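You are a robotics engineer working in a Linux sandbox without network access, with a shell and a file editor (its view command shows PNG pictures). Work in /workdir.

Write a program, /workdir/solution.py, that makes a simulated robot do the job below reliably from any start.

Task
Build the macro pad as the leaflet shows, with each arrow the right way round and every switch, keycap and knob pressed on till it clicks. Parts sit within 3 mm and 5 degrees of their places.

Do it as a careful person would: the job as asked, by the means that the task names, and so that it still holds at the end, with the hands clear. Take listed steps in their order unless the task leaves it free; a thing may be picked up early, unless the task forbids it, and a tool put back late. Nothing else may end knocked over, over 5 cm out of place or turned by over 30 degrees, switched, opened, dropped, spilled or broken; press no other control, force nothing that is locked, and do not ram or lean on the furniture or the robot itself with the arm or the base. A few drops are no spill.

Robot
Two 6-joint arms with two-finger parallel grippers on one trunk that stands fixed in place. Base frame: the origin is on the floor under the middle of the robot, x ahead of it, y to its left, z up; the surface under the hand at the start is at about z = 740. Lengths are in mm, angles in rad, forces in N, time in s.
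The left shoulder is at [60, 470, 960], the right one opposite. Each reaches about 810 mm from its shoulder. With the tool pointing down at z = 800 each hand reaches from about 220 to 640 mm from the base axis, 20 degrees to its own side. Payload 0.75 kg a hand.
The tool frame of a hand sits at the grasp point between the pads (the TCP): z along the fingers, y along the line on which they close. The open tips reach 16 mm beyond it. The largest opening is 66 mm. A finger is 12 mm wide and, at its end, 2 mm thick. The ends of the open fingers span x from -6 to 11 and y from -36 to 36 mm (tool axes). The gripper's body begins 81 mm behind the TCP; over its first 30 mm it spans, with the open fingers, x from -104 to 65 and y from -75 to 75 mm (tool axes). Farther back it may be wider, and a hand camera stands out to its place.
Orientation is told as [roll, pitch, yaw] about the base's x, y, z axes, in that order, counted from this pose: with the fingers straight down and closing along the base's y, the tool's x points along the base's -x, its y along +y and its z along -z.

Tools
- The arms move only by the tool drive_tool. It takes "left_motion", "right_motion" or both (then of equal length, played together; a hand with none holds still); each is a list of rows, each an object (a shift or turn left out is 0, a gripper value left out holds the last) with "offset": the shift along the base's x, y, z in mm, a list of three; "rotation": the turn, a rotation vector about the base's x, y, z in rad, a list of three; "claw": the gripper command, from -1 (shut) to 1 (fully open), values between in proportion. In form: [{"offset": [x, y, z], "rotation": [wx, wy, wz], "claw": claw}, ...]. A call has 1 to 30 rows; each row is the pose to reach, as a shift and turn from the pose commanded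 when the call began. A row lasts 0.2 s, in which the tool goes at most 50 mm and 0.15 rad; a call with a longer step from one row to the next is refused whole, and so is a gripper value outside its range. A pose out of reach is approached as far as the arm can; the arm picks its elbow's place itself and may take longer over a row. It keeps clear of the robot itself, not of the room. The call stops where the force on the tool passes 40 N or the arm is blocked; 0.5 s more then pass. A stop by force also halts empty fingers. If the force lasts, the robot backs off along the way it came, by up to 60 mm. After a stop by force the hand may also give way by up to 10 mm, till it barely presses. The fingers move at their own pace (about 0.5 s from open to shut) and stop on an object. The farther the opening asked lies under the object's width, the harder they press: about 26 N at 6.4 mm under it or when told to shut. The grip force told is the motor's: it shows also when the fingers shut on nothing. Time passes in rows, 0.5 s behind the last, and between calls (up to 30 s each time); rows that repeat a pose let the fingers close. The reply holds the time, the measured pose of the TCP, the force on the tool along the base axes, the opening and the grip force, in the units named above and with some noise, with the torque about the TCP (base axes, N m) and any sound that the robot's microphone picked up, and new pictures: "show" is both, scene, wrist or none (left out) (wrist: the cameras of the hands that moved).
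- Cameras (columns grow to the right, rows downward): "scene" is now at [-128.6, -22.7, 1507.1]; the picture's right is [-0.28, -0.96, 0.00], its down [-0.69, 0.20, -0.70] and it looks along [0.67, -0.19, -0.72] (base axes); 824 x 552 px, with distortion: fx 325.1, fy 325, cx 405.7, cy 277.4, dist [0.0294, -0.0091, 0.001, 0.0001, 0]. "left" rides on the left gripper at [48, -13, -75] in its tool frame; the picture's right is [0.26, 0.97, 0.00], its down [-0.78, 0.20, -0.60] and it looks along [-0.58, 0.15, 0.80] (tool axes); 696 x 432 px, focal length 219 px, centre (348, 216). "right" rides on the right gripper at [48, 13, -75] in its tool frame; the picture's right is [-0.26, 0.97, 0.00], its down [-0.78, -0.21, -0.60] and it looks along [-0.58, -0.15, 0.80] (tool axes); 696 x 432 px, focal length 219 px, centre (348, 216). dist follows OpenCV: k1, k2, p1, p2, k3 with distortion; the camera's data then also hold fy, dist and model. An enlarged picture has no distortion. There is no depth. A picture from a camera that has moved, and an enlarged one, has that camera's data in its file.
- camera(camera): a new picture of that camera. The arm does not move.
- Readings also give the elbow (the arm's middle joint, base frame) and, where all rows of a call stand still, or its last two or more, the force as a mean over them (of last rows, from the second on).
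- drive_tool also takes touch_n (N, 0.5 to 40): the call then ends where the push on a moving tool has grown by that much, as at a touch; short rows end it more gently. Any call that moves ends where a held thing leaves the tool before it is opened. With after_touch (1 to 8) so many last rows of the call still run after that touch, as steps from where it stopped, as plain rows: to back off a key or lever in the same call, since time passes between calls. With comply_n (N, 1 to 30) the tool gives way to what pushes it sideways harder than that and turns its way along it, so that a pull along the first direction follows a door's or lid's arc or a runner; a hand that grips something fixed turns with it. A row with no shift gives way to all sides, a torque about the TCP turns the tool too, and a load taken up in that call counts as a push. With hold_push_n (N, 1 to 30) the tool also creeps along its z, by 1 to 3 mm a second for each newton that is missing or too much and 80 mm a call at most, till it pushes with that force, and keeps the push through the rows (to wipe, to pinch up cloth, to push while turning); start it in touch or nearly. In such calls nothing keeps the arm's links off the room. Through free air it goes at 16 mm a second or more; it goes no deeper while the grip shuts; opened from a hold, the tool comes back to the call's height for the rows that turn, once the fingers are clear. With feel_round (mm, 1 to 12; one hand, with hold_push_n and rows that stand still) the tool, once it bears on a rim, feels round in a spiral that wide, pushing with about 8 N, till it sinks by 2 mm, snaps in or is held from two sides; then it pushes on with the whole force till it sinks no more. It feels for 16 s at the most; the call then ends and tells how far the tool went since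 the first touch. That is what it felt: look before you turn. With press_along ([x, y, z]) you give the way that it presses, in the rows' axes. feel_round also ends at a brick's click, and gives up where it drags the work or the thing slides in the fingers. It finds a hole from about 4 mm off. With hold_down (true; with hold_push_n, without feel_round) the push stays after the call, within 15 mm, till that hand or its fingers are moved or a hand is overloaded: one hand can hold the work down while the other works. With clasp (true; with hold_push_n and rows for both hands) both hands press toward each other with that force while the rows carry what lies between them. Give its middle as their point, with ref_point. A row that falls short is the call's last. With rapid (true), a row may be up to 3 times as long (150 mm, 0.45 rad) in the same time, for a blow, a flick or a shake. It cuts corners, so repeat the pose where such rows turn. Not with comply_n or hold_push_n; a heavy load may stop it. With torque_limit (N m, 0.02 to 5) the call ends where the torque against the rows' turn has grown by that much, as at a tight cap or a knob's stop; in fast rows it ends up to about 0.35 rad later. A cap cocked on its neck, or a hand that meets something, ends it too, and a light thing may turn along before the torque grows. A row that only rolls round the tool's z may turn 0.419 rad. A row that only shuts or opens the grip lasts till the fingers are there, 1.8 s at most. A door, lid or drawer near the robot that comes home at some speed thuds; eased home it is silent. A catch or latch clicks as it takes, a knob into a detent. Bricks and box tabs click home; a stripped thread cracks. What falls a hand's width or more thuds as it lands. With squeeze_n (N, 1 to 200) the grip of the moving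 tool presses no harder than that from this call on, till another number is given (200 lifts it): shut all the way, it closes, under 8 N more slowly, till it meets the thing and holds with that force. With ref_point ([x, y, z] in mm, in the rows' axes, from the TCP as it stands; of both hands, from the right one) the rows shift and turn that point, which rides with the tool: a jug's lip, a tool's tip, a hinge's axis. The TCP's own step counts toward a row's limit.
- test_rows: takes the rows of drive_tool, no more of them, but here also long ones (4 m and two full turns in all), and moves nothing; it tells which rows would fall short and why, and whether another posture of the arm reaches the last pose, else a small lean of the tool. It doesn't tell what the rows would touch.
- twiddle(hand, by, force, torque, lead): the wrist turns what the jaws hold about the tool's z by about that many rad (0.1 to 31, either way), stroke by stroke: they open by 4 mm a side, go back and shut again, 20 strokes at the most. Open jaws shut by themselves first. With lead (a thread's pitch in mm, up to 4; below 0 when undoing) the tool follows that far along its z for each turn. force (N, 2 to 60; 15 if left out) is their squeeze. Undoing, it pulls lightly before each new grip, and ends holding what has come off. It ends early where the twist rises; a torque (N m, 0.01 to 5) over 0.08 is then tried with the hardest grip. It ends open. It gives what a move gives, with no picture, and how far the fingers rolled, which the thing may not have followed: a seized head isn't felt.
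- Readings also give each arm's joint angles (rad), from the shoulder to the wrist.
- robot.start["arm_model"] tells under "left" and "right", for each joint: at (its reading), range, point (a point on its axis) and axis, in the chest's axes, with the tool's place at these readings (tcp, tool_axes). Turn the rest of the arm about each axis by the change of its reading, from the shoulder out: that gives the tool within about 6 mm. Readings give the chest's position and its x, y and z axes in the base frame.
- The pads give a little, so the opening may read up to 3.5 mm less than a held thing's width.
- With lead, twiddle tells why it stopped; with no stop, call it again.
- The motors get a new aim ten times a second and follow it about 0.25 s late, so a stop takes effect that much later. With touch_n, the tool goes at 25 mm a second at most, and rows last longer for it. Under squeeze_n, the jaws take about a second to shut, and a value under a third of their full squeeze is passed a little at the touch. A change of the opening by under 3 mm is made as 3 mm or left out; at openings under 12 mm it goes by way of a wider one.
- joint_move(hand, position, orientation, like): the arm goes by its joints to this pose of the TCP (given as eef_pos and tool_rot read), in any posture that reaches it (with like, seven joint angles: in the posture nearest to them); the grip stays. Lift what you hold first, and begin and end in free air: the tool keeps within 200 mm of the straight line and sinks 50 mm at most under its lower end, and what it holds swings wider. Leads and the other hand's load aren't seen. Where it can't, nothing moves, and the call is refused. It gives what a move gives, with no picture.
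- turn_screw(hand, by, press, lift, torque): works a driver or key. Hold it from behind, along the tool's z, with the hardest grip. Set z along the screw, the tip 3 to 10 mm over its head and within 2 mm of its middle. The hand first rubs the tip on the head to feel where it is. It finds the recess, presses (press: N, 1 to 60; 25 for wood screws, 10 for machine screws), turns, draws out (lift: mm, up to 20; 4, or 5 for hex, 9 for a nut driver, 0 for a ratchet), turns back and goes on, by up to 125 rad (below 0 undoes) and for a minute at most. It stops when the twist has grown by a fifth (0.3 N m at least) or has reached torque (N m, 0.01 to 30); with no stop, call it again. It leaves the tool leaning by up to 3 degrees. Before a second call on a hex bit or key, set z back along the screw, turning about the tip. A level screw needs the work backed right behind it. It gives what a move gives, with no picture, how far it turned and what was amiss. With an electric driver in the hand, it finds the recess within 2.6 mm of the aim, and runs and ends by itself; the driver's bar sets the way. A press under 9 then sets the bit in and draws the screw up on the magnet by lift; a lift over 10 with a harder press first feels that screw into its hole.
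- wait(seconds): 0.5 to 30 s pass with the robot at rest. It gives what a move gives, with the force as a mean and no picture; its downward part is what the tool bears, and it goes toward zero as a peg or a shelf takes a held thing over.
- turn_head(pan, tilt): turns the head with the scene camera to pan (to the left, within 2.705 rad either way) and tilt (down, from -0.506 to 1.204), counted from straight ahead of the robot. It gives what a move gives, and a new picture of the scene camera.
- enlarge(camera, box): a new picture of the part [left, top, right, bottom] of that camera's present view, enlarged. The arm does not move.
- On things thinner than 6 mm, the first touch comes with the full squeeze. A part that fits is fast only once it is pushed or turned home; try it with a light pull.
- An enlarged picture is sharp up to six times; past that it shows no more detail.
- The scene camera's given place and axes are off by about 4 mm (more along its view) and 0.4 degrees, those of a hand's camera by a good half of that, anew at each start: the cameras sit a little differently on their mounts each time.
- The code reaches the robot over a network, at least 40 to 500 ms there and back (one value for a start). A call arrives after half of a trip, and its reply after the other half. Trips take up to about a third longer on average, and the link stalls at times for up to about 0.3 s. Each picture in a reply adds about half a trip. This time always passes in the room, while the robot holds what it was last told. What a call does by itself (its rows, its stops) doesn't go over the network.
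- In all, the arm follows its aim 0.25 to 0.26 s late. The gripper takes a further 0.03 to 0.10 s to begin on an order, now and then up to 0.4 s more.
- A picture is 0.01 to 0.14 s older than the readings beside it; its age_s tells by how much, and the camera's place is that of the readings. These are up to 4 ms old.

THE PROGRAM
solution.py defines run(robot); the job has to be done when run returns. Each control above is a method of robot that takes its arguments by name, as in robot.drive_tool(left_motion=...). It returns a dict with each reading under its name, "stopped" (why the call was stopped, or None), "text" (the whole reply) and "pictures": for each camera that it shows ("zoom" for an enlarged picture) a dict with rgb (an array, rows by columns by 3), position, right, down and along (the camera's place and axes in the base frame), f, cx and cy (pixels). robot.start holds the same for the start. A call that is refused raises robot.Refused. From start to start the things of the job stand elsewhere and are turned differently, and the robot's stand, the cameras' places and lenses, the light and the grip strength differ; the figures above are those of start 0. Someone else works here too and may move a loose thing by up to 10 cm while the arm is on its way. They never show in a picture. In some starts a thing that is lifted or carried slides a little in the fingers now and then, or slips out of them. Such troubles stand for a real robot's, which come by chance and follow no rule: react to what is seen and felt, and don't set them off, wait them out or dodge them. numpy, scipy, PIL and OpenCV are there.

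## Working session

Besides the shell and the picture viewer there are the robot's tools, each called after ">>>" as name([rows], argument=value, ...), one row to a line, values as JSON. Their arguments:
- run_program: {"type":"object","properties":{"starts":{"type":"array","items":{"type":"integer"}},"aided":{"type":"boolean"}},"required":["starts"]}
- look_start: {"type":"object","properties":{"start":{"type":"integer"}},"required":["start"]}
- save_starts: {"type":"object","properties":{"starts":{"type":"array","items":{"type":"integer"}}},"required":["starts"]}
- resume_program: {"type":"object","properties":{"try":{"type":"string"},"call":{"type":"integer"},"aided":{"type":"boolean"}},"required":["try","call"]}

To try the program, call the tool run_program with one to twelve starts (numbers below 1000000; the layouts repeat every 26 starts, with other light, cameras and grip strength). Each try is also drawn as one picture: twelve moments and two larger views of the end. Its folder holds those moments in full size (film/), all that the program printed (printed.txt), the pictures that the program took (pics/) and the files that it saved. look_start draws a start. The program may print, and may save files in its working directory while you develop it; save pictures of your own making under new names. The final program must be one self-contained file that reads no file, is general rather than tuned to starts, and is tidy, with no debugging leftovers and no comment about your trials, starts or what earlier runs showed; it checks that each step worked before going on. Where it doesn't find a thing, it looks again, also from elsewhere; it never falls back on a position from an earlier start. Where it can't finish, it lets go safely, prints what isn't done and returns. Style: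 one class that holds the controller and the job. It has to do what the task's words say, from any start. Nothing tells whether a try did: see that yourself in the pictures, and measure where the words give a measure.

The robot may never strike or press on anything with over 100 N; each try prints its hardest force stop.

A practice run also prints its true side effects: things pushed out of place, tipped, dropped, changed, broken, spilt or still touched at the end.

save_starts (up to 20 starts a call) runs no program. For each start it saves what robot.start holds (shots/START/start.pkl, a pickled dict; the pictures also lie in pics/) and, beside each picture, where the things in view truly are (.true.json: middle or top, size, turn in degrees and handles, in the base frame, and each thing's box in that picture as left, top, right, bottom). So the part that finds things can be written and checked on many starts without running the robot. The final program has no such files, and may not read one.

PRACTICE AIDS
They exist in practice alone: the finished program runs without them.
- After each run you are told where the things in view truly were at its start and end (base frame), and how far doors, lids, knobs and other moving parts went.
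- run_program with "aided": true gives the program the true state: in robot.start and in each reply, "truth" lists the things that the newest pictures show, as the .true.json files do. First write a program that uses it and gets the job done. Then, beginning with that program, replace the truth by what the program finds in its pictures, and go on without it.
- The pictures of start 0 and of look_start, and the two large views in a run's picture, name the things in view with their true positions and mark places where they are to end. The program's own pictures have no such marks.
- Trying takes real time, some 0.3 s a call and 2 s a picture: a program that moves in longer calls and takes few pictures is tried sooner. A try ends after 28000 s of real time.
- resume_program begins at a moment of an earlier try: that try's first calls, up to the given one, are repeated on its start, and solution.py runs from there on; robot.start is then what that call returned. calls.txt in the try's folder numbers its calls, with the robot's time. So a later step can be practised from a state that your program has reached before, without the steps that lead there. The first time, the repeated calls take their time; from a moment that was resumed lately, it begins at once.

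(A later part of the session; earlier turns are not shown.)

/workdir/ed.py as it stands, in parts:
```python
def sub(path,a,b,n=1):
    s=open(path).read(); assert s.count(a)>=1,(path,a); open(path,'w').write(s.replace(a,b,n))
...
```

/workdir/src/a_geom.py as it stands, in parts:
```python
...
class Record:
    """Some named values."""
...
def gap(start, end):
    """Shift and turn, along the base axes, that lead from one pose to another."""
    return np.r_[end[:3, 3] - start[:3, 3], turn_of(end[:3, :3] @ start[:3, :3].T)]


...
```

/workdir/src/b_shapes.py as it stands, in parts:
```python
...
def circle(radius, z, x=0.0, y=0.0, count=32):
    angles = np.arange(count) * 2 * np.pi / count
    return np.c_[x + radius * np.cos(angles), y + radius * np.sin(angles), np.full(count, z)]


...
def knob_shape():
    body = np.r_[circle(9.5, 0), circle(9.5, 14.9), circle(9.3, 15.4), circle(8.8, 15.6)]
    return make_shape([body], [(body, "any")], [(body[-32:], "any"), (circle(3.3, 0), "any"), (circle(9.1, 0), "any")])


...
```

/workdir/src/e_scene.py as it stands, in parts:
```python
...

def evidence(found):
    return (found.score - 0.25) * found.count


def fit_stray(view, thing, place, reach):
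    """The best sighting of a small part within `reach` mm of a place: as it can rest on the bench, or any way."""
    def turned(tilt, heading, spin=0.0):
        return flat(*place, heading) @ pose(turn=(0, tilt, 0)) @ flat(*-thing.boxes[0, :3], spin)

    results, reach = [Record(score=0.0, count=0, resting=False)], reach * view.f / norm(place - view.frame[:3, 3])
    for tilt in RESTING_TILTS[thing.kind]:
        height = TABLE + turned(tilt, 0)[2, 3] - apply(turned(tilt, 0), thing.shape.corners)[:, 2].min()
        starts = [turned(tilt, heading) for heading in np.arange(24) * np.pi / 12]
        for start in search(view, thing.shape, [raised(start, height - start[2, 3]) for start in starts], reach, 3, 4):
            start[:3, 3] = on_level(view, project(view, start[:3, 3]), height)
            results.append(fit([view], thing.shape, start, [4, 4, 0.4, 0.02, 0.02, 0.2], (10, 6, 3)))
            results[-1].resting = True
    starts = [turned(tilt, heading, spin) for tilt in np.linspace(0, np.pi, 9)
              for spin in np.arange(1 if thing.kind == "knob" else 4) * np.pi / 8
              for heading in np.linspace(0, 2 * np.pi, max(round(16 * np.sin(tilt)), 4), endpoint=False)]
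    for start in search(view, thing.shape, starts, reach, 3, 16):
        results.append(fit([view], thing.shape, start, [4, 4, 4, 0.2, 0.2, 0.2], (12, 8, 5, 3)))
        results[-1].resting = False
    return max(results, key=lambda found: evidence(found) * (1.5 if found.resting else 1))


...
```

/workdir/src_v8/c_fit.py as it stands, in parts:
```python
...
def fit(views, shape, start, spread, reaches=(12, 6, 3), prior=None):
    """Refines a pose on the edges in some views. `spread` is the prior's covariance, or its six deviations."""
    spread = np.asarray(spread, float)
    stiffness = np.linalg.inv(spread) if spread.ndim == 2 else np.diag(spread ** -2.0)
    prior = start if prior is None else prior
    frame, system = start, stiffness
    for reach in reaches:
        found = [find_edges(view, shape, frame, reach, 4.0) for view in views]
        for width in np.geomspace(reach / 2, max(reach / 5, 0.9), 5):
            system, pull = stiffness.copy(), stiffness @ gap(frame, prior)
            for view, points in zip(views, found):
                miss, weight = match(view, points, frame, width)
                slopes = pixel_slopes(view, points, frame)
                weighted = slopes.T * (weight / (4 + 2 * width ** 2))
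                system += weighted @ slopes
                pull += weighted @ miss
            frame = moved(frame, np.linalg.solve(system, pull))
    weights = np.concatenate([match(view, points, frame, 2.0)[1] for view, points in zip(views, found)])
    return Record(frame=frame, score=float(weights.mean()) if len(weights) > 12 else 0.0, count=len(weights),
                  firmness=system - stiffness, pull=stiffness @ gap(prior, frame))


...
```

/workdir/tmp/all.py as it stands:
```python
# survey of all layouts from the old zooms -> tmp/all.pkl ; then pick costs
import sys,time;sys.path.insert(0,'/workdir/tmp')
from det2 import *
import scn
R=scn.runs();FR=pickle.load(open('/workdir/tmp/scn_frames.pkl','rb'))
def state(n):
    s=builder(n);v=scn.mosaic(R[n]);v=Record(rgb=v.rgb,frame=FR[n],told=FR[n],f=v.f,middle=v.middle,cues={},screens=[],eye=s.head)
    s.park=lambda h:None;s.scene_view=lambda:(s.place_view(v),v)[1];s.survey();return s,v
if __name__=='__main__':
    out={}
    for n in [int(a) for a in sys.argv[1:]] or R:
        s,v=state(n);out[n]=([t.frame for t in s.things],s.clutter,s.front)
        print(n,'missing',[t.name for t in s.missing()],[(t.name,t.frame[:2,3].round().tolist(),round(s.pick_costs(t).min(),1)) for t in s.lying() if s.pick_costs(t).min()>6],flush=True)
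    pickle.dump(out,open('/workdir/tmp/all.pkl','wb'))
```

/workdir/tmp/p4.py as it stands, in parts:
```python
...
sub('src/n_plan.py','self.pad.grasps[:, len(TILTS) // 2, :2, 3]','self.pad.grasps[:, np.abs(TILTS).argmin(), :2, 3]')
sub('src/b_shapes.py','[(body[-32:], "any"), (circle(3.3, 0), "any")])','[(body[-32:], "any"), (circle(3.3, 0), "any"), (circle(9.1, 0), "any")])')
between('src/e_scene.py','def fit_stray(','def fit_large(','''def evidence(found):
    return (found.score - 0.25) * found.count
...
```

```bash
cd /workdir && cat src/n_plan.py
```

```text
    # ------------------------------------------------------------ planning

    def lying(self, *but):
        """The things that lie at a known place; the pad stands for all that is built into it."""
        return [thing for thing in self.things if thing.frame is not None and thing not in but]

    def missing(self):
        return [thing for thing in self.things if thing.frame is None and not thing.seated
                and not any(thing is hand.load for hand in self.hands)]

    def remaining(self):
        return [thing for step in self.steps for thing in step if not thing.seated]

    def reach_costs(self, grasps, frames, lean=0.0):
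        """Cost of each grasp on a part at each of some poses; indexed by pose, hand, place of the grasp and tilt."""
        tools = frames[:, None, None] @ grasps
        return np.stack([strain(hand.arm, tools, lean) for hand in self.hands], 1) + (TILTS / 0.42) ** 2

    def hindrance(self, thing, tools, opening):
        """What speaks against grasps on a part where it lies: too little room, or that such a grasp has failed."""
        cost = crowding(tools, opening, self.lying(thing), self.clutter)
        for failed in self.failed_grasps:
            cost = cost + 4 * np.exp(-np.sum(((tools - failed) / (0.4, 0.4, 0.4, 20)) ** 2, (-1, -2)))
        return cost

    def pick_costs(self, thing):
        cost = self.reach_costs(thing.grasps, thing.frame[None])[0] + OUT_OF_REACH * (tilt_of(thing.frame) > (0.3 if thing.lean else 1))
        return cost + self.hindrance(thing, thing.frame @ thing.grasps, min(thing.width + 11, 66))

    def opening_for(self, thing, tool, width):
        """How wide to open for a grasp: the wider the safer, as far as there is room."""
        openings = np.minimum(width + np.array([18, 14, 11]), 66)
        costs = [crowding(tool, opening, self.lying(thing), self.clutter) for opening in openings]
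        return openings[np.argmin(np.add(costs, (0, 0.5, 1)))]

    def way_of(self, thing, costs, total, stop=None):
        """The cheapest hand and grasp of a table of costs; `stop` is where the thing is put down on the bench."""
        side, place, tilt = np.unravel_index(costs.argmin(), costs.shape)
        return Record(cost=total, hand=self.hands[side], grasp=thing.grasps[place, tilt], width=thing.width, stop=stop, rough=False)

    def seat_costs(self, thing, seats, crowd=0.0):
        """Like reach_costs, for a part that may be turned onto its seat in any way that looks the same."""
        cost = self.reach_costs(thing.grasps, seats, thing.lean) * (1.5 if thing.lean else 1) + crowd
        return cost.min(2, keepdims=True) if thing.symmetry > 1 else cost

    def neighbour_costs(self, thing, tools, later=False):
        """How near the fingers come to the caps and knobs on the pad: now, or once all the others are on."""
        others = [Record(frame=self.pad.frame @ other.seat, boxes=other.boxes) for other in self.things
                  if other.kind in ("cap", "knob") and other is not thing and (other.seated or later and other.kind == thing.kind)]
        return crowding(tools, thing.width + 1, others + self.lying(thing, self.pad), self.clutter)

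    def onward_costs(self, thing, later=False):
        seat = self.pad.frame @ thing.seat
        return self.seat_costs(thing, seat[None], self.neighbour_costs(thing, seat @ thing.grasps, later))[0]

    def direct_way(self, thing, onward):
        """The best hand and grasp to take a part with, given what each grasp costs where the part is to go."""
        cost = self.pick_costs(thing) + onward
        return self.way_of(thing, cost, cost.min())

    def free_spots(self, thing, keep_clear=()):
        """Poses on the bench that have room for a thing, and how tight each is."""
        room = room_map(self.lying(thing) + list(keep_clear), self.clutter, self.front)
        places = bench_points(np.argwhere(room[::4, ::4] > 14) * 4, TABLE)
        places = places[places[:, 0] < 580]
        places = places[self.chance.integers(len(places), size=2500 if thing.lean else 9000)]
        spots = level_frames(places, self.chance.uniform(-np.pi, np.pi, len(places)))
        spare = room[bench_cells(apply_each(spots, footprint(thing.boxes)))].min(1)
        return spots[spare > 9][:1200], np.maximum((26 - spare[spare > 9][:1200]) / 7, 0) ** 2

    def free_spot(self, hand):
        """The pose in which a hand can best leave what it holds on the bench, as upright as it can turn it."""
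        thing, rests = hand.load, []
        points = np.r_[apply(hand.hold, thing.shape.corners), hand_points(hand.opening) + 1.5 * UP]
        for tool in TILTED_TOOLS:
            tool = flat(0, 0, 0, -yaw_of(tool @ hand.hold)) @ tool
            rests.append(moved(tool, -np.r_[middle_of(thing, tool @ hand.hold)[:2], apply(tool, points)[:, 2].min()]))
        spots, tightness = self.free_spots(thing)
        tools = spots[:, None] @ np.array(rests)
        tilts = np.array([tilt_of(tool @ hand.hold) for tool in rests])
        distance = norm(spots[:, :2, 3] - hand.arm.shoulder[:2])
        cost = strain(hand.arm, tools) + RIGHTING * tilts + (tightness + ((distance - 460) / 70) ** 2)[:, None]
        best = np.argsort(cost, None)[:80]
        tools = tools.reshape(-1, 4, 4)[best]
        cost = cost.ravel()[best] + crowding(tools, hand.opening + 6, self.lying(), self.clutter)
        if len(cost) == 0 or cost.min() >= OUT_OF_REACH:
            raise Mishap(f"there is no room for the {thing.name}")
        return tools[cost.argmin()] @ hand.hold

    def rough_way(self, thing):
        """The best grip from any side on the middle or the top of a small part that has toppled or is hard to get at."""
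        widths = np.ptp(SLANTED_TOOLS[:, :3, 1] @ apply(thing.frame, thing.shape.corners).T, axis=1)
        upright = (thing.frame[:3, 2] @ SLANTED_TOOLS[:, :3, :3] @ TILTED_TOOLS[:, 2, :3].T).max(1)
        slant_costs = norm(SLANTS[:, 1:] / (0.55, 0.22)) ** 2 + np.maximum(widths - thing.width, 0) / 1.5 \
            + RIGHTING * np.arccos(np.minimum(upright + 0.02, 1))
        tips = apply_each(SLANTED_TOOLS, hand_points(thing.width + 14))[..., 2].min(1)
        middle, ways = middle_of(thing, thing.frame), []
        for share in (0, 0.35, 0.7):
            lifts = np.maximum(share * thing.boxes[0, 2], TABLE + 1.2 - middle[2] - tips)
            tools = shifted(SLANTED_TOOLS, middle + np.outer(lifts, UP))
            costs = np.array([strain(hand.arm, tools) for hand in self.hands]) + slant_costs + 3 * share
            near = costs.min(0) < costs.min() + 40
            costs[:, near] += self.hindrance(thing, tools[near], thing.width + 14)
            side, best = np.unravel_index((costs + OUT_OF_REACH * ~near).argmin(), costs.shape)
            ways.append(Record(cost=costs[side, best] + DETOUR, hand=self.hands[side], width=widths[best],
                               grasp=inverse(thing.frame) @ tools[best], stop=None, rough=True))
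        return min(ways, key=lambda way: way.cost)

    def way_round(self, thing, onward, keep_clear=()):
        """The best free spot to put a part down on, so that it can be taken anew from there."""
        spots, tightness = self.free_spots(thing, keep_clear)
        if len(spots) == 0:
            return Record(cost=OUT_OF_REACH)
        there = self.reach_costs(thing.grasps, spots)
        first = there + self.pick_costs(thing)
        cost = first.min((1, 2, 3)) + (there + onward).min((1, 2, 3)) + tightness \
            + norm(spots[:, :3, 3] - thing.frame[:3, 3]) / 400
        best = cost.argmin()
        return self.way_of(thing, first[best], cost[best] + DETOUR, spots[best])

    @staticmethod
    def astray(thing):
        """Whether a small part lies otherwise than upright on the bench."""
        return thing.lean > 0 and (tilt_of(thing.frame) > 0.2 or thing.frame[2, 3] > TABLE + 7)

    def next_part(self, parts):
        """Of some parts, one that is astray, or else easy to build in now, the sooner if the others would crowd it."""
        def urgency(thing):
            now, later = (min(self.direct_way(thing, self.onward_costs(thing, later)).cost, 20) for later in (False, True))
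            return now - 3 * (later - now) - 100 * self.astray(thing)
        return min(parts, key=urgency)

    def best_way(self, thing, onward, keep_clear=()):
        """The cheapest of the ways to bring a part nearer to its seat."""
        ways = [] if keep_clear else [self.direct_way(thing, onward)]
        if keep_clear or ways[0].cost > DETOUR + onward.min() + 1:
            ways.append(self.way_round(thing, onward, keep_clear))
            if thing.lean:
                ways.append(self.rough_way(thing))
                ways[-1].cost += min(onward.min(), 50) + 4
        return min(ways, key=lambda way: way.cost)

    def passage(self, stations):
        """The poses that the pad slides through on its way to each of some stations."""
        start, turns = self.pad.frame, wrap(np.arctan2(stations[:, 1, 0], stations[:, 0, 0]) - yaw_of(self.pad.frame))
        return [level_frames(start[:3, 3] + share * (stations[:, :3, 3] - start[:3, 3]), yaw_of(start) + share * turns)
                for share in np.linspace(0, 1, 9)]

    def in_the_way(self, stations):
        """For each station and each loose thing: whether the pad would come too near it, there or on its way."""
        loose, passage = self.lying(self.pad), self.passage(stations)
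        near = np.zeros((len(stations), len(loose)), bool)
        for index, thing in enumerate(loose):
            points = apply(thing.frame, footprint(thing.boxes)) * [1, 1, 0] + TABLE * UP
            clear = [distance_to((points - frames[:, None, :3, 3]) @ frames[:, :3, :3], self.pad.boxes[:2]).min(1)
                     for frames in passage]
            near[:, index] = np.min(clear, 0) < np.minimum(clear[0] - 1, 14)
        return loose, near

    def station_costs(self, stations):
        """What it would cost to build in the remaining parts with the pad at each of these poses."""
        loose, near = self.in_the_way(stations)
        total = np.zeros(len(stations))
        for thing in self.remaining():
            onward = self.seat_costs(thing, stations @ thing.seat)
            by_detour = onward.min((1, 2, 3)) + DETOUR * (1 if thing.lean else 3) + 2
            if thing.frame is None:
                total += by_detour
                continue
            picks = np.minimum(self.pick_costs(thing), OUT_OF_REACH)
            blocks = near[:, loose.index(thing)]
            direct = np.where(blocks, OUT_OF_REACH, (onward + picks).min((1, 2, 3)) - picks.min())
            total += np.minimum(direct, by_detour) + blocks * (1 if thing.lean else OUT_OF_REACH)
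        return total

    def slide_costs(self, stations):
        """Cost of each grasp for sliding the pad to each of some stations."""
        on_the_way = np.max([self.reach_costs(self.pad.grasps, frames) for frames in self.passage(stations)], 0)
        at_the_end = crowding(stations[:, None, None] @ self.pad.grasps, self.pad.width + 8, [], self.clutter)
        off_centre = norm(self.pad.grasps[:, np.abs(TILTS).argmin(), :2, 3])[:, None] / 15
        return self.pick_costs(self.pad) + on_the_way + at_the_end[:, None] + off_centre

    def best_station(self):
        """Where to slide the pad so that the arms can build comfortably, and how to hold it for that."""
        room, outline = room_map([], self.clutter, self.front), footprint(self.pad.boxes[:2])
        places = np.c_[self.chance.uniform((300, -300), (540, 300), (9000, 2)), np.full(9000, TABLE)]
        yaws = self.chance.uniform(-np.pi, np.pi, len(places))
        for _ in range(2):
            stations = level_frames(places, yaws)
            spare = [room[bench_cells(apply_each(frames, outline))].min(1)
                     for frames in self.passage(stations)]
            stations = stations[(np.min(spare, 0) >= np.minimum(spare[0] - 2, 10)) & (spare[-1] > 10)][:1200]
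            if len(stations) == 0:
                return Record(cost=np.inf)
            cost = self.station_costs(stations)
            stations, cost = stations[np.argsort(cost)[:120]], np.sort(cost)[:120]
            slides = self.slide_costs(stations)
            cost += slides.min((1, 2, 3))
            seeds = np.repeat(stations[np.argsort(cost)[:20]], 20, 0)
            scatter = self.chance.normal(size=(len(seeds), 3)) * (np.arange(len(seeds)) % 20 > 0)[:, None]
            places, yaws = seeds[:, :3, 3] + scatter * [8, 8, 0], np.arctan2(seeds[:, 1, 0], seeds[:, 0, 0]) + 0.12 * scatter[:, 2]
        best = cost.argmin()
        return self.way_of(self.pad, slides[best], cost[best] + DETOUR, stations[best])
```

```bash
cd /workdir && cat src/o_job.py; cat xp.py e19.py
```

```text
    # ------------------------------------------------------------ handling

    def take(self, thing, way):
        """Grips a thing in the planned way; gives False if a close look shows that the plan needs making anew."""
        hand, planned = way.hand, thing.frame @ way.grasp
        opening = self.opening_for(thing, planned, way.width)
        self.failed_grasps.append(planned)
        self.fly(hand, raised(planned, 28), opening)
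        self.failed_grasps.pop()
        self.sight(hand, thing)
        goal = thing.frame @ way.grasp
        change = gap(planned, goal)
        if self.check_laid(hand, thing) or norm(change[:3]) > 9 or norm(change[3:]) > 0.15:
            return False
        self.failed_grasps.append(goal)
        self.settle(hand, raised(goal, 14), (2.2, 2.2, 2.5), 3, 8)
        self.settle(hand, goal, (1.2, 2.0, 1.1), 4, 14)
        self.grip(hand, 0)
        if not 0.55 * thing.width < hand.opening < way.width + 1.2:
            self.grip(hand, opening if hand.opening > 4 else 0)
            raise Mishap(f"the fingers have missed the {thing.name}")
        self.failed_grasps.pop()
        off = gap(np.eye(4), inverse(goal) @ self.tool(hand))
        hand.hold = hand.first_hold = inverse(way.grasp @ pose(off[:3] * [1, 0, 1], off[3:] * [0, 1, 0]))
        hand.load, hand.setbacks, thing.frame = thing, 0, None
        return True

    def let_go(self, hand):
        """Eases off, opens a little and draws back upward; gives the pose that the part was left in."""
        thing, tool = hand.load, self.tool(hand)
        self.drive(hand, [hand.angles] * 2)
        hand.load = None
        self.grip(hand, min(hand.opening + (5 if thing.lean else 9), 66))
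        self.travel(hand, raised(tool, 3), raised(tool, 28))
        return tool @ hand.hold

    def put_down(self, hand, spot=None):
        """Leaves what a hand holds on a spot of the bench, or else wherever that is easy."""
        tool = (self.free_spot(hand) if spot is None else spot) @ inverse(hand.hold)
        self.fly(hand, raised(tool, 16))
        if spot is not None and self.see_load(hand):
            tool = spot @ inverse(hand.hold)
        self.travel(hand, *[raised(tool, height) for height in (12, 8, 5, 2, 0, -1.2)])
        self.leave_on_bench(hand)

    def leave_on_bench(self, hand):
        thing = hand.load
        left = self.let_go(hand)
        self.believe(thing, flat(*middle_of(thing, left)[:2], TABLE, yaw_of(left)), [2, 2, 0.2, 0.002, 0.002, 0.04])

    def shift(self, thing, way):
        """Moves a part to a free spot of the bench."""
        if way.cost >= OUT_OF_REACH:
            self.station = None
            raise Mishap(f"the {thing.name} is out of reach")
        if self.take(thing, way):
            if way.rough:
                self.upset.add(thing.name)
            self.put_down(way.hand, way.stop)

    def move_pad(self, way):
        """Clears the way and slides the pad to its station, leaning on it as hard as the bench holds it back."""
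        passage = [Record(frame=frames[0], boxes=self.pad.boxes[:2]) for frames in self.passage(way.stop[None])]
        loose, near = self.in_the_way(way.stop[None])
        for thing in itertools.compress(loose, near[0]):
            onward = self.seat_costs(thing, (way.stop @ thing.seat)[None])[0]
            self.shift(thing, self.best_way(thing, onward, passage))
        if self.in_the_way(way.stop[None])[1].any() or not self.take(self.pad, way):
            return
        hand, shift = way.hand, gap(passage[0].frame, way.stop)
        pull = SLIDING_FORCE * shift[:3] / norm(shift * [1, 1, 0, 0, 0, 40])
        stops = [self.bearing(hand, step.frame @ inverse(hand.hold), pull) for step in passage[1:]]
        self.drive(hand, stops + stops[-1:] * 2, pace=12)
        self.leave_on_bench(hand)
        self.loosen(self.pad, [5, 5, 0, 0, 0, 0.1])
        self.sight(hand, self.pad)
        self.station = self.pad.frame

    def seat_for(self, hand):
        """The pose on its seat that suits a held part best, in the pad's frame, and what it costs."""
        thing = hand.load
        seats = np.array([thing.seat @ flat(0, 0, 0, 2 * np.pi * turn / thing.symmetry) for turn in range(thing.symmetry)])
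        tools = self.pad.frame @ seats @ inverse(hand.hold)
        cost = 1.5 * strain(hand.arm, tools, thing.lean, 0.5) + self.neighbour_costs(thing, tools)
        return seats[cost.argmin()], cost.min()

    def hover(self, hand, height, aside=0.0):
        """Holds a part over its seat, or so far beside it, and measures both; gives the seat's pose."""
        for _ in range(3):
            seat, cost = self.seat_for(hand)
            if cost >= OUT_OF_REACH:
                raise Mishap(f"the seat of the {hand.load.name} is out of reach")
            posts = np.array([seat @ flat(0, side * aside, height) for side in (1, -1, 0)])
            post = posts[np.argmin(strain(hand.arm, self.pad.frame @ posts @ inverse(hand.hold), 0, 0.5) + (0, 1, 30))]
            goal = self.pad.frame @ post @ inverse(hand.hold)
            self.fly(hand, goal)
            if not self.see_load(hand):
                raise Mishap(f"the {hand.load.name} sits badly in the fingers")
            self.sight(hand, self.pad)
            change = gap(goal, self.pad.frame @ post @ inverse(hand.hold))
            if norm(change[:3]) < 9 and norm(change[3:]) < 0.1:
                break
        return self.pad.frame @ seat

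    def height_over(self, hand, seat):
        return (self.tool(hand) @ hand.hold - seat)[2, 3]

    def lay_in(self, hand):
        """Lowers the board into the case; the plate, which has less play, is led into a corner of the case first."""
        def tipped(short, height, share):
            share *= thing is self.plate
            turn = share * np.array([-0.115 * side, -0.052, 0])
            return seat @ pose((share * short, -share * side * short, height), turn) @ inverse(hand.hold)

        thing, seat = hand.load, self.hover(hand, 42, 62)
        side, rim = np.sign(apply(inverse(seat), hand.arm.shoulder)[1]), CASE_RIM - thing.seat[2, 3]
        self.fly(hand, tipped(1.6, 24, 1))
        self.see_load(hand)
        self.settle(hand, tipped(1.6, rim + 1.6, 1), (0.9, 0.9, 1.3), 3, 8)
        way = [tipped(short, rim + 0.3, 1) for short in (1.6, 0.9, 0.2, -0.5, -1.2, -1.2, -1.2)]
        way += [tipped(-1.2, share * (rim + 1.8) - 1.5, share) for share in np.r_[np.linspace(0.9, 0, 10), 0, 0]]
        self.drive(hand, [self.angles_for(hand, tool) for tool in way])
        self.believe(thing, self.let_go(hand), [1, 1, 2, 0.04, 0.03, 0.02])
        self.sight(hand, thing)
        self.check_laid(hand, thing)

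    def check_laid(self, hand, thing):
        """Counts the board or the plate in if a close look shows all its corners at their places."""
        def offset():
            return np.abs(apply(inverse(self.pad.frame @ thing.seat) @ thing.frame, corners) - corners).max()

        corners = rectangle(124, 56, 0)
        if thing is self.remaining()[0] and not thing.lean and self.pad.frame is not None and offset() < 9:
            self.sight(hand, self.pad)
            if offset() < 2.8:
                self.count_in(thing)
        return thing.seated

    def count_in(self, thing):
        """From now on the part is a piece of the pad."""
        thing.seated, thing.frame = True, None
        self.pad.shape = combined([(self.pad.shape, np.eye(4)), (thing.shape, thing.seat)])
        self.pad.boxes = np.r_[self.pad.boxes, thing.boxes + np.r_[thing.seat[:3, 3], 0, 0, 0, 0]]
        if thing is self.plate:
            self.pad.grasps, self.pad.width = thing.seat @ thing.grasps, thing.width

    def feel_in(self, hand, seat):
        """Tips the part, sets it on the rim of its seat, slides it till its low side catches, and rights it."""
        thing, inward = hand.load, unit((hand.arm.shoulder - seat[:3, 3]) * [1, 1, 0])
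        low = inward if thing.kind == "knob" else unit(seat[:3, :2] @ np.where(inward @ seat[:3, :2] < 0, -1, 1))
        sense = 1 if thing.kind == "switch" else -1
        weight, push = -5 * UP, sense * (2.2 * low + 1.2 * inward)

        def tipped(short, height, share=1.0):
            step = np.r_[(thing.drop + height) * UP - short * sense * low, share * thing.lean * np.cross(UP, low)]
            return moved(seat, step) @ inverse(hand.hold)

        self.settle(hand, tipped(2.3, 3.5), (0.9, 0.9, 1.5), 3, 10)
        self.drive(hand, [self.bearing(hand, tipped(2.3, height), share * weight)
                          for height, share in ((2, 0), (0.5, 0), (0, 0.3), (0, 0.7), (0, 1), (0, 1), (0, 1))])
        self.drive(hand, [self.bearing(hand, tipped(2.3 * max(1 - 1.6 * share, 0), 0), weight + share * push)
                          for share in np.r_[np.linspace(0.08, 1, 13), 1, 1]])
        self.drive(hand, [self.bearing(hand, tipped(0, -share, 1 - share), weight + min(2 - 1.6 * share, 1) * push)
                          for share in np.r_[np.linspace(0.15, 1, 7), 1, 1]])

    def follow_down(self, hand, seat):
        """Follows a part straight down as long as it sinks freely; gives how high it then stands."""
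        upright = moved(seat, (self.tool(hand) @ hand.hold - seat)[:3, 3] * [1, 1, 0]) @ inverse(hand.hold)
        last = np.inf
        while 2.5 < (height := self.height_over(hand, seat)) < last - 1:
            depths, last = np.linspace(height, max(height - 4, 0.5), 3), height
            self.drive(hand, [self.bearing(hand, raised(upright, depth), -2 * UP) for depth in np.r_[depths, depths[[-1, -1]]]])
        return height

    def press(self, hand, forces):
        """Pushes straight down, harder and harder, till something snaps."""
        start = self.tool(hand)
        for force in forces:
            if not self.snapped:
                self.drive(hand, [self.bearing(hand, raised(start, (self.tool(hand) - start)[2, 3]), -force * UP)] * 4)

    def press_with_fingertips(self, hand, thing):
        """Pushes home a part that stands on its seat."""
        self.grip(hand, 0)
        tool = self.tool(hand)
        tip = apply(tool, (3.5 - np.clip(40 * tool[2, 0], -4.9, 4.9), 0, FINGERTIP))
        goal = moved(tool, apply(self.pad.frame @ thing.seat, (0, 0, thing.shape.corners[:, 2].max() + 1.5)) - tip)
        self.settle(hand, raised(goal, 5), (1.2, 1.2, 2), 3, 8)
        self.drive(hand, [self.bearing(hand, raised(goal, height), -force * UP)
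                          for height, force in ((3, 0), (1, 0), (-1, 1), (-3, 2), (-3, 2), (-3, 2))])
        self.press(hand, (9, 16, 22, 27))
        self.drive(hand, [hand.angles] * 2)
        self.travel(hand, raised(self.tool(hand), 25))

    def snap_on(self, hand):
        thing, self.snapped = hand.load, False
        for _ in range(3):
            seat = self.hover(hand, thing.drop + 20)
            self.feel_in(hand, seat)
            if self.follow_down(hand, seat) < 7:
                self.press(hand, (7, 14) if thing.kind == "knob" else (7, 14, 20))
            if self.snapped or thing.kind != "cap" and self.height_over(hand, seat) < 0.55 * thing.drop:
                self.let_go(hand)
                if not self.snapped:
                    self.press_with_fingertips(hand, thing)
                if not self.snapped:
                    raise Mishap(f"the {thing.name} stands on its seat but does not snap")
                return self.count_in(thing)
            self.drive(hand, [hand.angles] * 2)
            self.travel(hand, raised(self.tool(hand), thing.drop + 4))
        hand.setbacks += 1
        raise Mishap(f"the {thing.name} does not find its seat")

    # ------------------------------------------------------------ the job

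    def prepare(self):
        """Finds the things, and has each hand look at the large ones to learn how its readings are off."""
        for hand in self.hands:
            self.reset_aim(hand)
        self.survey()
        for hand in self.hands[::-1]:
            large = [thing for thing in self.lying() if not thing.lean]
            large.sort(key=lambda thing: thing is not self.plate)
            for index, thing in enumerate(large):
                outward = (thing.frame[:3, 3] - hand.arm.shoulder) * [1, 1, 0]
                place = hand.arm.shoulder + outward * min(1, (500, 550, 520)[index] / norm(outward))
                yaw = np.arctan2(outward[1], outward[0]) + (0, 0.7, -0.7)[index]
                self.fly(hand, flat(*place[:2], TABLE + (130, 100, 110)[index], yaw) @ pose(turn=(0, -0.15 * index, 0)) @ DOWNWARD, 66)
                if index == 0:
                    self.find_fingers(hand)
                self.locate(self.look(hand, apply(thing.frame, thing.shape.corners), 45 if index == 0 else 25), thing)

    def build_in(self, hand):
        if hand.load.lean:
            self.snap_on(hand)
        else:
            self.lay_in(hand)
            self.station = None
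            self.survey()

    def find(self, parts):
        """Gives those of some parts whose places are known, after a search for the pad and for any that is missing."""
        for everywhere in (False, True):
            for thing in {thing.name: thing for thing in [self.pad] + parts if thing.frame is None}.values():
                if self.overview is not None:
                    self.search_for(thing, everywhere)
            found = [thing for thing in parts if thing.frame is not None]
            self.overview = None
            if found and self.pad.frame is not None:
                return found
            if not everywhere:
                self.survey()
        raise Mishap(f"the {(self.pad if found else parts[0]).name} is not to be seen")

    def advance(self, thing):
        """Does the next thing that brings a part nearer to its seat."""
        if thing.lean and thing.name in self.upset and not thing.checked:
            if not self.inspect(thing, middle_of(thing, thing.frame)):
                raise Mishap(f"the {thing.name} is not where it was")
            return
        way = self.best_way(thing, self.onward_costs(thing))
        direct = way.stop is None and not way.rough and way.cost < OUT_OF_REACH
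        unsettled = self.station is None or norm(gap(self.station, self.pad.frame) * [1, 1, 0, 0, 0, 120]) > 15
        if unsettled and not self.astray(thing) and (thing.lean or not direct or way.cost > 1.5 * DETOUR):
            slide = self.best_station()
            if slide.cost < self.station_costs(self.pad.frame[None])[0]:
                return self.move_pad(slide)
            self.station = self.pad.frame
        if not direct:
            self.shift(thing, way)
        elif self.take(thing, way):
            self.build_in(way.hand)

    def draw_back(self, hand):
        if hand.load is self.pad:
            self.let_go(hand)
        if hand.load is not None and not self.holds(hand):
            self.upset.add(hand.load.name)
            hand.load = None
        if not hand.parked:
            self.travel(hand, self.tool(hand), raised(self.tool(hand), 30))
            self.reset_aim(hand)

    def recover(self, parts):
        """Draws the hands back, takes a fresh look, and goes on with what a hand still holds."""
        for hand in self.hands:
            self.draw_back(hand)
        self.survey()
        for hand in self.hands:
            if hand.load is not None:
                hand.setbacks += 1
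                if hand.setbacks == 1 and hand.load in parts and self.pad.frame is not None and self.seat_for(hand)[1] < 15:
                    self.build_in(hand)
                else:
                    self.put_down(hand)

    def build(self):
        """Works through the leaflet's steps, and gives up after too many mishaps in a row."""
        mishaps, ready, shaken, thing = Counter(), False, False, self.pad
        while self.remaining() and mishaps[len(self.remaining())] < 8:
            parts = next(parts for parts in ([part for part in step if not part.seated] for step in self.steps) if parts)
            try:
                if shaken:
                    self.recover(parts)
                    shaken = False
                elif not ready:
                    self.prepare()
                    ready = True
                else:
                    thing = self.next_part(self.find(parts))
                    self.advance(thing)
            except (Mishap, self.robot.Refused) as mishap:
                print(f"Trouble: {mishap}")
                mishaps[len(self.remaining())] += 1
                self.upset.add(thing.name)
                shaken = True

    def finish(self):
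        """Puts down what the hands still hold, takes them away, and tells what is not done."""
        for hand in self.hands:
            with contextlib.suppress(Mishap, self.robot.Refused):
                if hand.load is not None:
                    self.draw_back(hand)
                if hand.load is not None:
                    self.put_down(hand)
            with contextlib.suppress(Mishap, self.robot.Refused):
                self.park(hand)
        left = ", ".join(thing.name for thing in self.remaining())
        print(f"Not built in: {left}" if left else "The macro pad is built.")

    def run(self):
        try:
            self.build()
        finally:
            self.finish()


import pickle, base64, time, json
np.set_printoptions(precision=2,suppress=True,linewidth=170)
def deg(g): return np.r_[g[:3],np.degrees(g[3:])].round(1)
import sys,types;_m=types.ModuleType("padmod");_m.Record=Record;Record.__module__="padmod";sys.modules["padmod"]=_m
LOG=[]
def log(*a): LOG.append(' '.join(str(x) for x in a));open('log.txt','a').write(LOG[-1]+'\n')
class Spy:
    def __init__(s,robot,n=0): s.r=robot;s.start=robot.start;s.Refused=robot.Refused;s.n=n;s.last=robot.start;s.t0=time.time();s.truth=None
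    def __getattr__(s,name):
        def f(**kw):
            r=getattr(s.r,name)(**kw);s.n+=1
            if 'time_s' in r: s.last=r
            if r.get('truth'): s.truth=r['truth'];open('truth.jsonl','a').write(json.dumps([s.n,r['truth']])+'\n')
            extra=[x for x in r['text'].split('\n') if x.strip() and not x.startswith(('left_','right_','time_s','chest','head pan','left joints','right joints','stops so far'))]
            if r.get('stopped') or (extra and name in('drive_tool','joint_move')): log('   !!',s.n,r.get('stopped'),' '.join(extra)[:260])
            return r
        return f
class XP(MacroPadBuilder):
    STOP=None
    def at(s): return f"[{s.robot.n} {s.robot.last['time_s']:.0f}s]"
    def checkpoint(s):
        r=s.robot;s.robot=None;s.calls=r.n;pickle.dump(s.__dict__,open(f'ck_{r.n:04d}.ck','wb'));s.robot=r
    def match_in(s,view,shape,frame,doubt):
        f=super().match_in(view,shape,frame,doubt)
        log('     fit',s.robot.n,len(shape.corners),round(f.score,2),f.count,deg(gap(frame,f.frame)),'sd',deg(np.sqrt(np.diag(doubt))))
        img=np.ascontiguousarray(view.rgb).copy();p=edge_points(view,shape,f.frame,6)
        for u in project(view,apply(f.frame,p.local)): cv2.circle(img,(int(u[0]*16),int(u[1]*16)),14,(0,255,255),-1,cv2.LINE_AA,4)
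        s.k=s.k+1 if getattr(s,'kn',0)==s.robot.n else 0;s.kn=s.robot.n
        cv2.imwrite(f'fit_{s.robot.n:04d}_{s.k}.jpg',img[...,::-1],[1,75])
        open('fits.jsonl','a').write(json.dumps([s.robot.n,len(shape.corners),f.score,(inverse(view.frame)@f.frame).round(5).tolist(),view.frame.round(5).tolist()])+'\n')
        return f
    def scene_view(s):
        v=super().scene_view();cv2.imwrite(f'scene_{s.robot.n:04d}.jpg',v.rgb[...,::-1],[1,94,cv2.IMWRITE_JPEG_SAMPLING_FACTOR,cv2.IMWRITE_JPEG_SAMPLING_FACTOR_444]);pickle.dump((v.frame,v.f,v.middle),open(f'scene_{s.robot.n:04d}.pkl','wb'));return v
    def adopt(s,view,things,sightings):
        log('   adopt',things[0].name,len(things),[(round(f.score,2),*f.frame[:2,3].round().tolist()) for f in sightings[:len(things)+1]]);super().adopt(view,things,sightings)
    def survey(s):
        super().survey();log(s.at(),'survey missing',[t.name for t in s.missing()])
    def find_fingers(s,h):
        r=super().find_fingers(h);log('   fingers',r,h.mount[:3,3]-h.told_mount[:3,3]);return r
    def prepare(s):
        super().prepare()
        for h in s.hands: log('   errors',np.degrees(s.errors[h.slot][:8]).round(1),s.errors[h.slot][8].round(1))
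    def drive(s,h,stops,opening=None,**kw):
        try: super().drive(h,stops,opening,**kw)
        finally:
            ref=getattr(s,'ref',None)
            if getattr(s,'lay',None) is not None and s.pad.frame is not None: ref=s.pad.frame@s.lay.seat
            if ref is not None and h.load is not None: log('      rel',s.robot.n,deg(gap(np.eye(4),inverse(ref)@s.tool(h)@h.hold)),'F',h.force,'o',h.opening)
            else: log('      drv',s.robot.n,deg(gap(s.true_tool(h,h.plan)[0],s.tool(h))),'F',h.force,'o',h.opening)
    def take(s,t,w):
        T=t.frame@w.grasp
        log(s.at(),'take',t.name,w.hand.name,'ROUGH' if w.rough else '','tool tilt',round(np.pi-tilt_of(T),2),'lean',round(T[2,1],2),'cost',round(w.cost,1),'at',t.frame[:3,3].round(),round(np.degrees(yaw_of(t.frame))),'tilt',round(np.degrees(tilt_of(t.frame))),'stop',None if w.stop is None else (w.stop[:2,3].round(),round(np.degrees(yaw_of(w.stop)))))
        return super().take(t,w)
    def true_of(s,t,p):
        c=[x for x in s.robot.truth or [] if {'switch':'key switch','cap':t.name+' keycap','knob':t.name+' knob'}.get(t.kind,t.kind) in x['name']]
        c=min(c,key=lambda x:norm(np.array(x['centre'][:2])-p[:2]),default=None)
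        return c and (c['centre'],c.get('tilt'),c.get('yaw'))
    def look_down(s,place,d,m):
        s.seen=super().look_down(place,d,m);return s.seen
    def inspect(s,t,place):
        r=super().inspect(t,place);v=s.seen
        log(s.at(),'inspect',t.name,place.round(),r,r and (middle_of(t,t.frame).round().tolist(),round(np.degrees(tilt_of(t.frame)))),'true',s.true_of(t,place))
        if v:
            v=s.screened(v,t,place);pickle.dump(dict(jpg=cv2.imencode('.png',v.rgb)[1],frame=v.frame,f=v.f,middle=v.middle,screens=v.screens,name=t.name,kind=t.kind,place=place,true=s.true_of(t,place),found=t.frame),open(f'insp_{s.robot.n:04d}.pkl','wb'))
        return r
    def free_spot(s,h):
        f=super().free_spot(h);log(s.at(),'free spot',f[:3,3].round(),'tilt',round(np.degrees(tilt_of(f))));return f
    def see_load(s,h):
        first=h.first_hold;r=super().see_load(h);log('    load',deg(gap(first,h.hold)),'SLID' if h.first_hold is not first else '','' if r else 'BAD');return r
    def feel_in(s,h,seat,*a):
        T=seat@inverse(h.hold);log(s.at(),'feel',h.load.name,'span',round(norm(wrist_of(h.arm,T))),'q',s.angles_for(h,T),'tilt',round(np.pi-tilt_of(T),2),a);s.ref=seat
        s.tries=getattr(s,'tries',[])+[h.load.kind[0]]
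        return super().feel_in(h,seat,*a)
    def let_go(s,h):
        s.ref=None;return super().let_go(h)
    def hover(s,h,*a):
        s.ref=None;return super().hover(h,*a)
    def press(s,h,forces):
        super().press(h,forces);log(s.at(),'pressed',h.load and h.load.name,s.snapped);s.tries=getattr(s,'tries',[])+[('+' if s.snapped else '-') if h.load else ('!' if s.snapped else '?')]
    def check_laid(s,h,t):
        if t.lean or t is s.pad: return super().check_laid(h,t)
        f=t.frame;r=super().check_laid(h,t);g=deg(gap(np.eye(4),inverse(s.pad.frame@t.seat)@f))
        if norm(g[:3])<20: log(s.at(),'laid',t.name,g,r);s.tries=getattr(s,'tries',[])+[t.kind[0].upper()+('+' if r else '-')]
        return r
    def lay_in(s,h):
        s.lay=h.load
        try: super().lay_in(h)
        finally: s.lay=None
    def recover(s,parts):
        log(s.at(),'RECOVER')
        try: return super().recover(parts)
        except Mishap as m: log(s.at(),'MISHAP',m);raise
    def best_station(s):
        t=time.process_time();w=super().best_station();log(s.at(),'station',round(w.cost,1),'stay',s.station_costs(s.pad.frame[None]).round(1),'pad',s.pad.frame[:2,3].round(),round(np.degrees(yaw_of(s.pad.frame))),'cpu',round(time.process_time()-t));return w
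    def advance(s,parts):
        s.checkpoint()
        if s.STOP and s.STOP(): raise StopIteration
        try: return super().advance(parts)
        except Mishap as m: log(s.at(),'MISHAP',m);raise
def run(robot):
    s=globals().get('XQ',XP)(Spy(robot))
    for blob in globals().get('BLOBS',[]):
        if robot.start['time_s']>0: s.__dict__=pickle.loads(base64.b64decode(blob));s.robot=Spy(robot,s.calls);s.read(robot.start);s.prepare=lambda:None;s.checkpoint=lambda:None
    try: s.run()
    except StopIteration: pass
    except Exception:
        import traceback;print(traceback.format_exc()[-900:])
    print(''.join(getattr(s,'tries',[])),'real',round(time.time()-s.robot.t0))
class XQ(XP):
    "topples some parts on the table, then stands them up again"
    def toss(s,h,place,turn,height):
        t=h.load;now=np.array([tilt_of(T@h.hold) for T in TILTED_TOOLS]);k=np.argmin(np.abs(now-turn))
        tools=shifted(level_frames(np.zeros((24,3)),np.arange(24)*np.pi/12)@TILTED_TOOLS[k],np.r_[place[:2],height])
        s.fly(h,tools[np.argmin(strain(h.arm,tools))]);log(s.at(),'TOSS',t.name,place.round(),round(np.degrees(now[k])))
        s.last_places[t.name]=s.tool(h)[:3,3];h.load=None;s.grip(h,50);s.upset.add(t.name)
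    def build(s):
        s.prepare();s.chance=np.random.default_rng(int(s.pad.frame[0,3]*100))
        pool=[t for t in s.lying() if t.lean and s.pick_costs(t).min()<5];s.chance.shuffle(pool)
        for kind in ('switch','cap','knob','cap','switch'):
            t=next((t for t in s.lying() if t.kind==kind and not s.astray(t) and s.pick_costs(t)[:,:,[0,1,9,10]].min()<9),None)
            if t is None: continue
            try:
                c=s.pick_costs(t);c[:,:,2:9]+=100;w=s.way_of(t,c,0)
                if not s.take(t,w) and not s.take(t,w): continue
                s.toss(w.hand,s.free_spot(w.hand)[:3,3],s.chance.uniform(0.9,1.5),TABLE+s.chance.uniform(25,60))
                s.draw_back(w.hand);s.survey()
                alike=[x for x in s.things if x.name==t.name]
                for x in alike:
                    if x.frame is None: s.search_for(x,False)
                seen=[x for x in alike if x.frame is not None]
                t=min(seen,key=lambda x:norm(x.frame[:2,3]-s.last_places[x.name][:2]))
                for k in range(5):
                    if not t.checked and not s.inspect(t,middle_of(t,t.frame)): break
                    if not s.astray(t): break
                    s.shift(t,s.rough_way(t))
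            except (Mishap,ValueError) as m:
                log(s.at(),'MISHAP',m);s.recover([])
```

```bash
cd /workdir && cat ed.py dev.py tmp/t5.py tmp/t1.py; ls runs | tail -12
```

```text
def sub(path,a,b,n=1):
    s=open(path).read(); assert s.count(a)>=1,(path,a); open(path,'w').write(s.replace(a,b,n))
def between(path,a,b,new):
    s=open(path).read(); i=s.index(a); j=len(s) if b is None else s.index(b,i+1); open(path,'w').write(s[:i]+new+s[j:])
import json,glob,pickle,os,sys,numpy as np,cv2
from PIL import Image
from mont import mont
np.set_printoptions(precision=3,suppress=True,linewidth=170)
for _f in sorted(glob.glob('/workdir/src/[a-l]_*.py')): exec(compile(open(_f).read(),_f,'exec'))
def load(f):
    j=json.load(open(f[:-4]+'.json')); j['rgb']=np.array(Image.open(f).convert('RGB')); return view_of(j)
def draw(view,shape,frame,img=None,col=(0,255,255),sp=5):
    img=view.rgb.copy() if img is None else img
    p=edge_points(view,shape,frame,sp)
    for u in project(view,apply(frame,p.local)): cv2.circle(img,(int(u[0]*16),int(u[1]*16)),12,col,-1,cv2.LINE_AA,4)
    return img
def run_data(run):
    calls=[int(l.split()[0]) for l in open(run+'/calls.txt') if 'enlarge' in l and l[0].isdigit()]
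    pics=dict(zip(calls,sorted(glob.glob(run+'/pics/*_zoom.png'),key=lambda f:int(os.path.basename(f).split('_')[0]))))
    T={};F={}
    if os.path.exists(run+'/truth.jsonl'):
        for l in open(run+'/truth.jsonl'): n,t=json.loads(l);T[n]=t
    for l in open(run+'/fits.jsonl'): r=json.loads(l);F.setdefault(r[0],[]).append(r[1:])
    return pics,F,T
import types;_m=types.ModuleType('padmod');_m.Record=Record;Record.__module__='padmod';sys.modules['padmod']=_m
import sys;sys.path.insert(0,'/workdir/tmp')
from insp import *
from multiprocessing import Pool
def one(f):
    v,t,d=load_i(f);t0=time.time();r=fit_stray(v,t,d['place'],20);near=d['true'] and norm(np.array(d['true'][0])-d['place'])<30
    return f,t.kind,near,r.score,r.count,r.resting,np.degrees(tilt_of(r.frame)) if r.score else -1,d['true'],middle_of(t,r.frame) if r.score else np.zeros(3),time.time()-t0
fs=[f for a in sys.argv[1].split(',') for f in sorted(glob.glob(f'runs/{a}_start*/insp_*.pkl'))]
with Pool(2) as p: R=p.map(one,fs)
bad=[]
for k in ('switch','cap','knob'):
    G=[r for r in R if r[1]==k and r[2]];N=[r for r in R if r[1]==k and not r[2]]
    ok=[abs(r[6]-r[7][1])<16 and norm(r[8]-r[7][0])<8 for r in G]
    print(k,sum(ok),'/',len(G),'scores',np.percentile([r[3] for r in G] or [0],[0,10,50]).round(2),'false',sorted([(round(r[3],2),r[4]) for r in N])[::-1][:6],'t',round(np.mean([r[9] for r in G] or [0]),1))
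    for r,o in zip(G,ok):
        if not o or r[3]<0.45: print('  ',r[0][5:],round(r[3],2),r[4],r[5],round(r[6]),r[8].round(),r[7]);bad.append(r[0])
if bad: show(bad[:24])
import sys,time;sys.path.insert(0,'/workdir/tmp')
from all import *
for n in (6,11,2,25):
    s,v=state(n)
    for t in s.lying():
        if t.lean and s.pick_costs(t).min()>5:
            t0=time.time();w=s.rough_way(t);T=t.frame@w.grasp
            k=np.argmin(np.abs(SLANTED_TOOLS[:,:3,:3]-T[:3,:3]).sum((1,2)))
            print(n,t.name,t.frame[:2,3].round(),'reg',s.pick_costs(t).min().round(1),'rough',w.cost.round(1),w.hand.name,SLANTS[k].round(2),'tipz',apply(T,(3,0,16))[2].round(1),'span',norm(wrist_of(w.hand.arm,T)).round(),'w',w.width.round(1),round(time.time()-t0,1))
037_start35
037_start37
037_start38
037_start39
037_start44
037_start47
038_start10
038_start14
038_start15
038_start16
038_start7
038_start9
```

```bash
cd /workdir && cat > tmp/p1.py <<'EOF'
import sys;sys.path.insert(0,'/workdir')
from ed import *
sub('src/b_shapes.py','(circle(3.3, 0), "any"), (circle(9.1, 0), "any")])','(circle(3.3, 0), "any")])')
EOF
python3 tmp/p1.py && cat tmp/insp.py && time python3 tmp/t5.py 038
```

```text
import sys,time;sys.path.insert(0,'/workdir/tmp')
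from det2 import *
S=builder()
def load_i(f):
    d=pickle.load(open(f,'rb'));v=Record(rgb=cv2.imdecode(d['jpg'],1),frame=d['frame'],f=d['f'],middle=d['middle'],cues={},screens=d['screens'])
    return v,next(t for t in S.things if t.name==d['name']),d
def show(files,out='tmp/m.png',cols=6,w=250):
    ims=[]
    for f in files:
        v,t,d=load_i(f);r=fit_stray(v,t,d['place'],20)
        c=np.array(d['true'][0]) if d['true'] and norm(np.array(d['true'][0])-d['place'])<35 else d['place']
        img=draw(v,t.shape,r.frame,sp=7) if r.score else v.rgb.copy()
        u=project(v,c).astype(int);h=int(19*v.f/norm(c-v.frame[:3,3]));img=np.pad(img,((300,300),(300,300),(0,0)))[u[1]+300-h:u[1]+300+h,u[0]+300-h:u[0]+300+h]
        img=cv2.resize(img,(w,w));cv2.putText(img,f"{f.split('start')[1].replace('/insp_0',':')[:-4]} {r.score:.2f} n{getattr(r,'count',0)} t{np.degrees(tilt_of(r.frame)) if r.score else -1:.0f}/{d['true'] and d['true'][1]}",(2,14),0,0.45,(255,255,255),1,cv2.LINE_AA);ims.append(img)
    while len(ims)%cols: ims.append(ims[0]*0)
    Image.fromarray(np.concatenate([np.concatenate(ims[i:i+cols],1) for i in range(0,len(ims),cols)])).save(out)
if __name__=='__main__':
    fs=[f for f in sorted(glob.glob(f'runs/{sys.argv[1]}_start*/insp_*.pkl')) if (lambda d:d['kind']==sys.argv[2] and d['true'] and norm(np.array(d['true'][0])-d['place'])<35)(pickle.load(open(f,'rb')))]
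    print(len(fs));t0=time.time();show(fs[:24]);print(time.time()-t0)
switch 18 / 20 scores [0.47 0.49 0.57] false [(0.52, 41), (0.38, 65), (0.37, 96), (0.33, 69), (0.26, 190), (0.25, 191)] t 2.7
   038_start9/insp_0217.pkl 0.58 298 False 13 [413. 200. 751.] ([412.0, 200.0, 747.0], 146, -2.0)
   038_start9/insp_0221.pkl 0.49 189 False 177 [413. 199. 751.] ([412.0, 200.0, 747.0], 146, -2.0)
cap 30 / 30 scores [0.54 0.57 0.68] false [] t 1.3
knob 21 / 21 scores [0.45 0.52 0.58] false [] t 1.4
real	1m21.593s
user	2m29.952s
sys	0m0.937s
```

View /workdir/tmp/m.png

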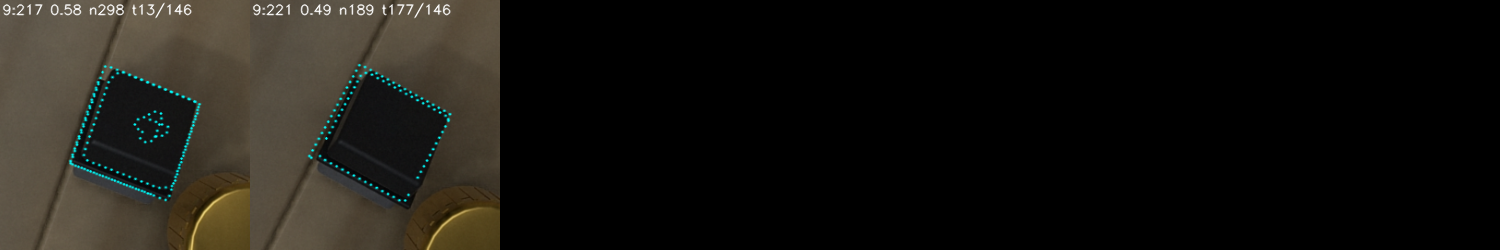

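```bash
cd /workdir && cat > tmp/p2.py <<'EOF'
import sys;sys.path.insert(0,'/workdir')
from ed import *
sub('src/c_fit.py','''    return Record(frame=frame, score=float(weights.mean()) if len(weights) > 12 else 0.0, count=len(weights),
                  firmness=system - stiffness, pull=stiffness @ gap(prior, frame))''','''    cues = np.concatenate([points.cues for points in found])
    lacking = any(np.sum(cues == cue) > 12 and weights[cues == cue].mean() < 0.15 for cue in set(cues))
    return Record(frame=frame, score=float(weights.mean()) if len(weights) > 12 else 0.0, count=len(weights),
                  lacking=lacking, firmness=system - stiffness, pull=stiffness @ gap(prior, frame))''')
sub('src/e_scene.py','''def evidence(found):
    return (found.score - 0.25) * found.count
''','''def evidence(found):
    """How much speaks for a fit: edges that match, the less so if one of the part's colours is lacking."""
    return max(found.score - 0.25, 0) * found.count * (0.4 if found.lacking else 1)
''')
sub('src/e_scene.py','Record(score=0.0, count=0, resting=False)','Record(score=0.0, count=0, lacking=True, resting=False)')
EOF
python3 tmp/p2.py && time python3 tmp/t5.py 038
```

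```text
switch 19 / 20 scores [0.47 0.49 0.58] false [(0.52, 41), (0.38, 65), (0.37, 96), (0.33, 69), (0.26, 190), (0.25, 191)] t 2.5
   038_start9/insp_0221.pkl 0.49 189 False 177 [413. 199. 751.] ([412.0, 200.0, 747.0], 146, -2.0)
cap 30 / 30 scores [0.54 0.57 0.68] false [] t 1.2
knob 21 / 21 scores [0.45 0.52 0.58] false [] t 1.3
real	1m13.257s
user	2m17.223s
sys	0m1.064s
```

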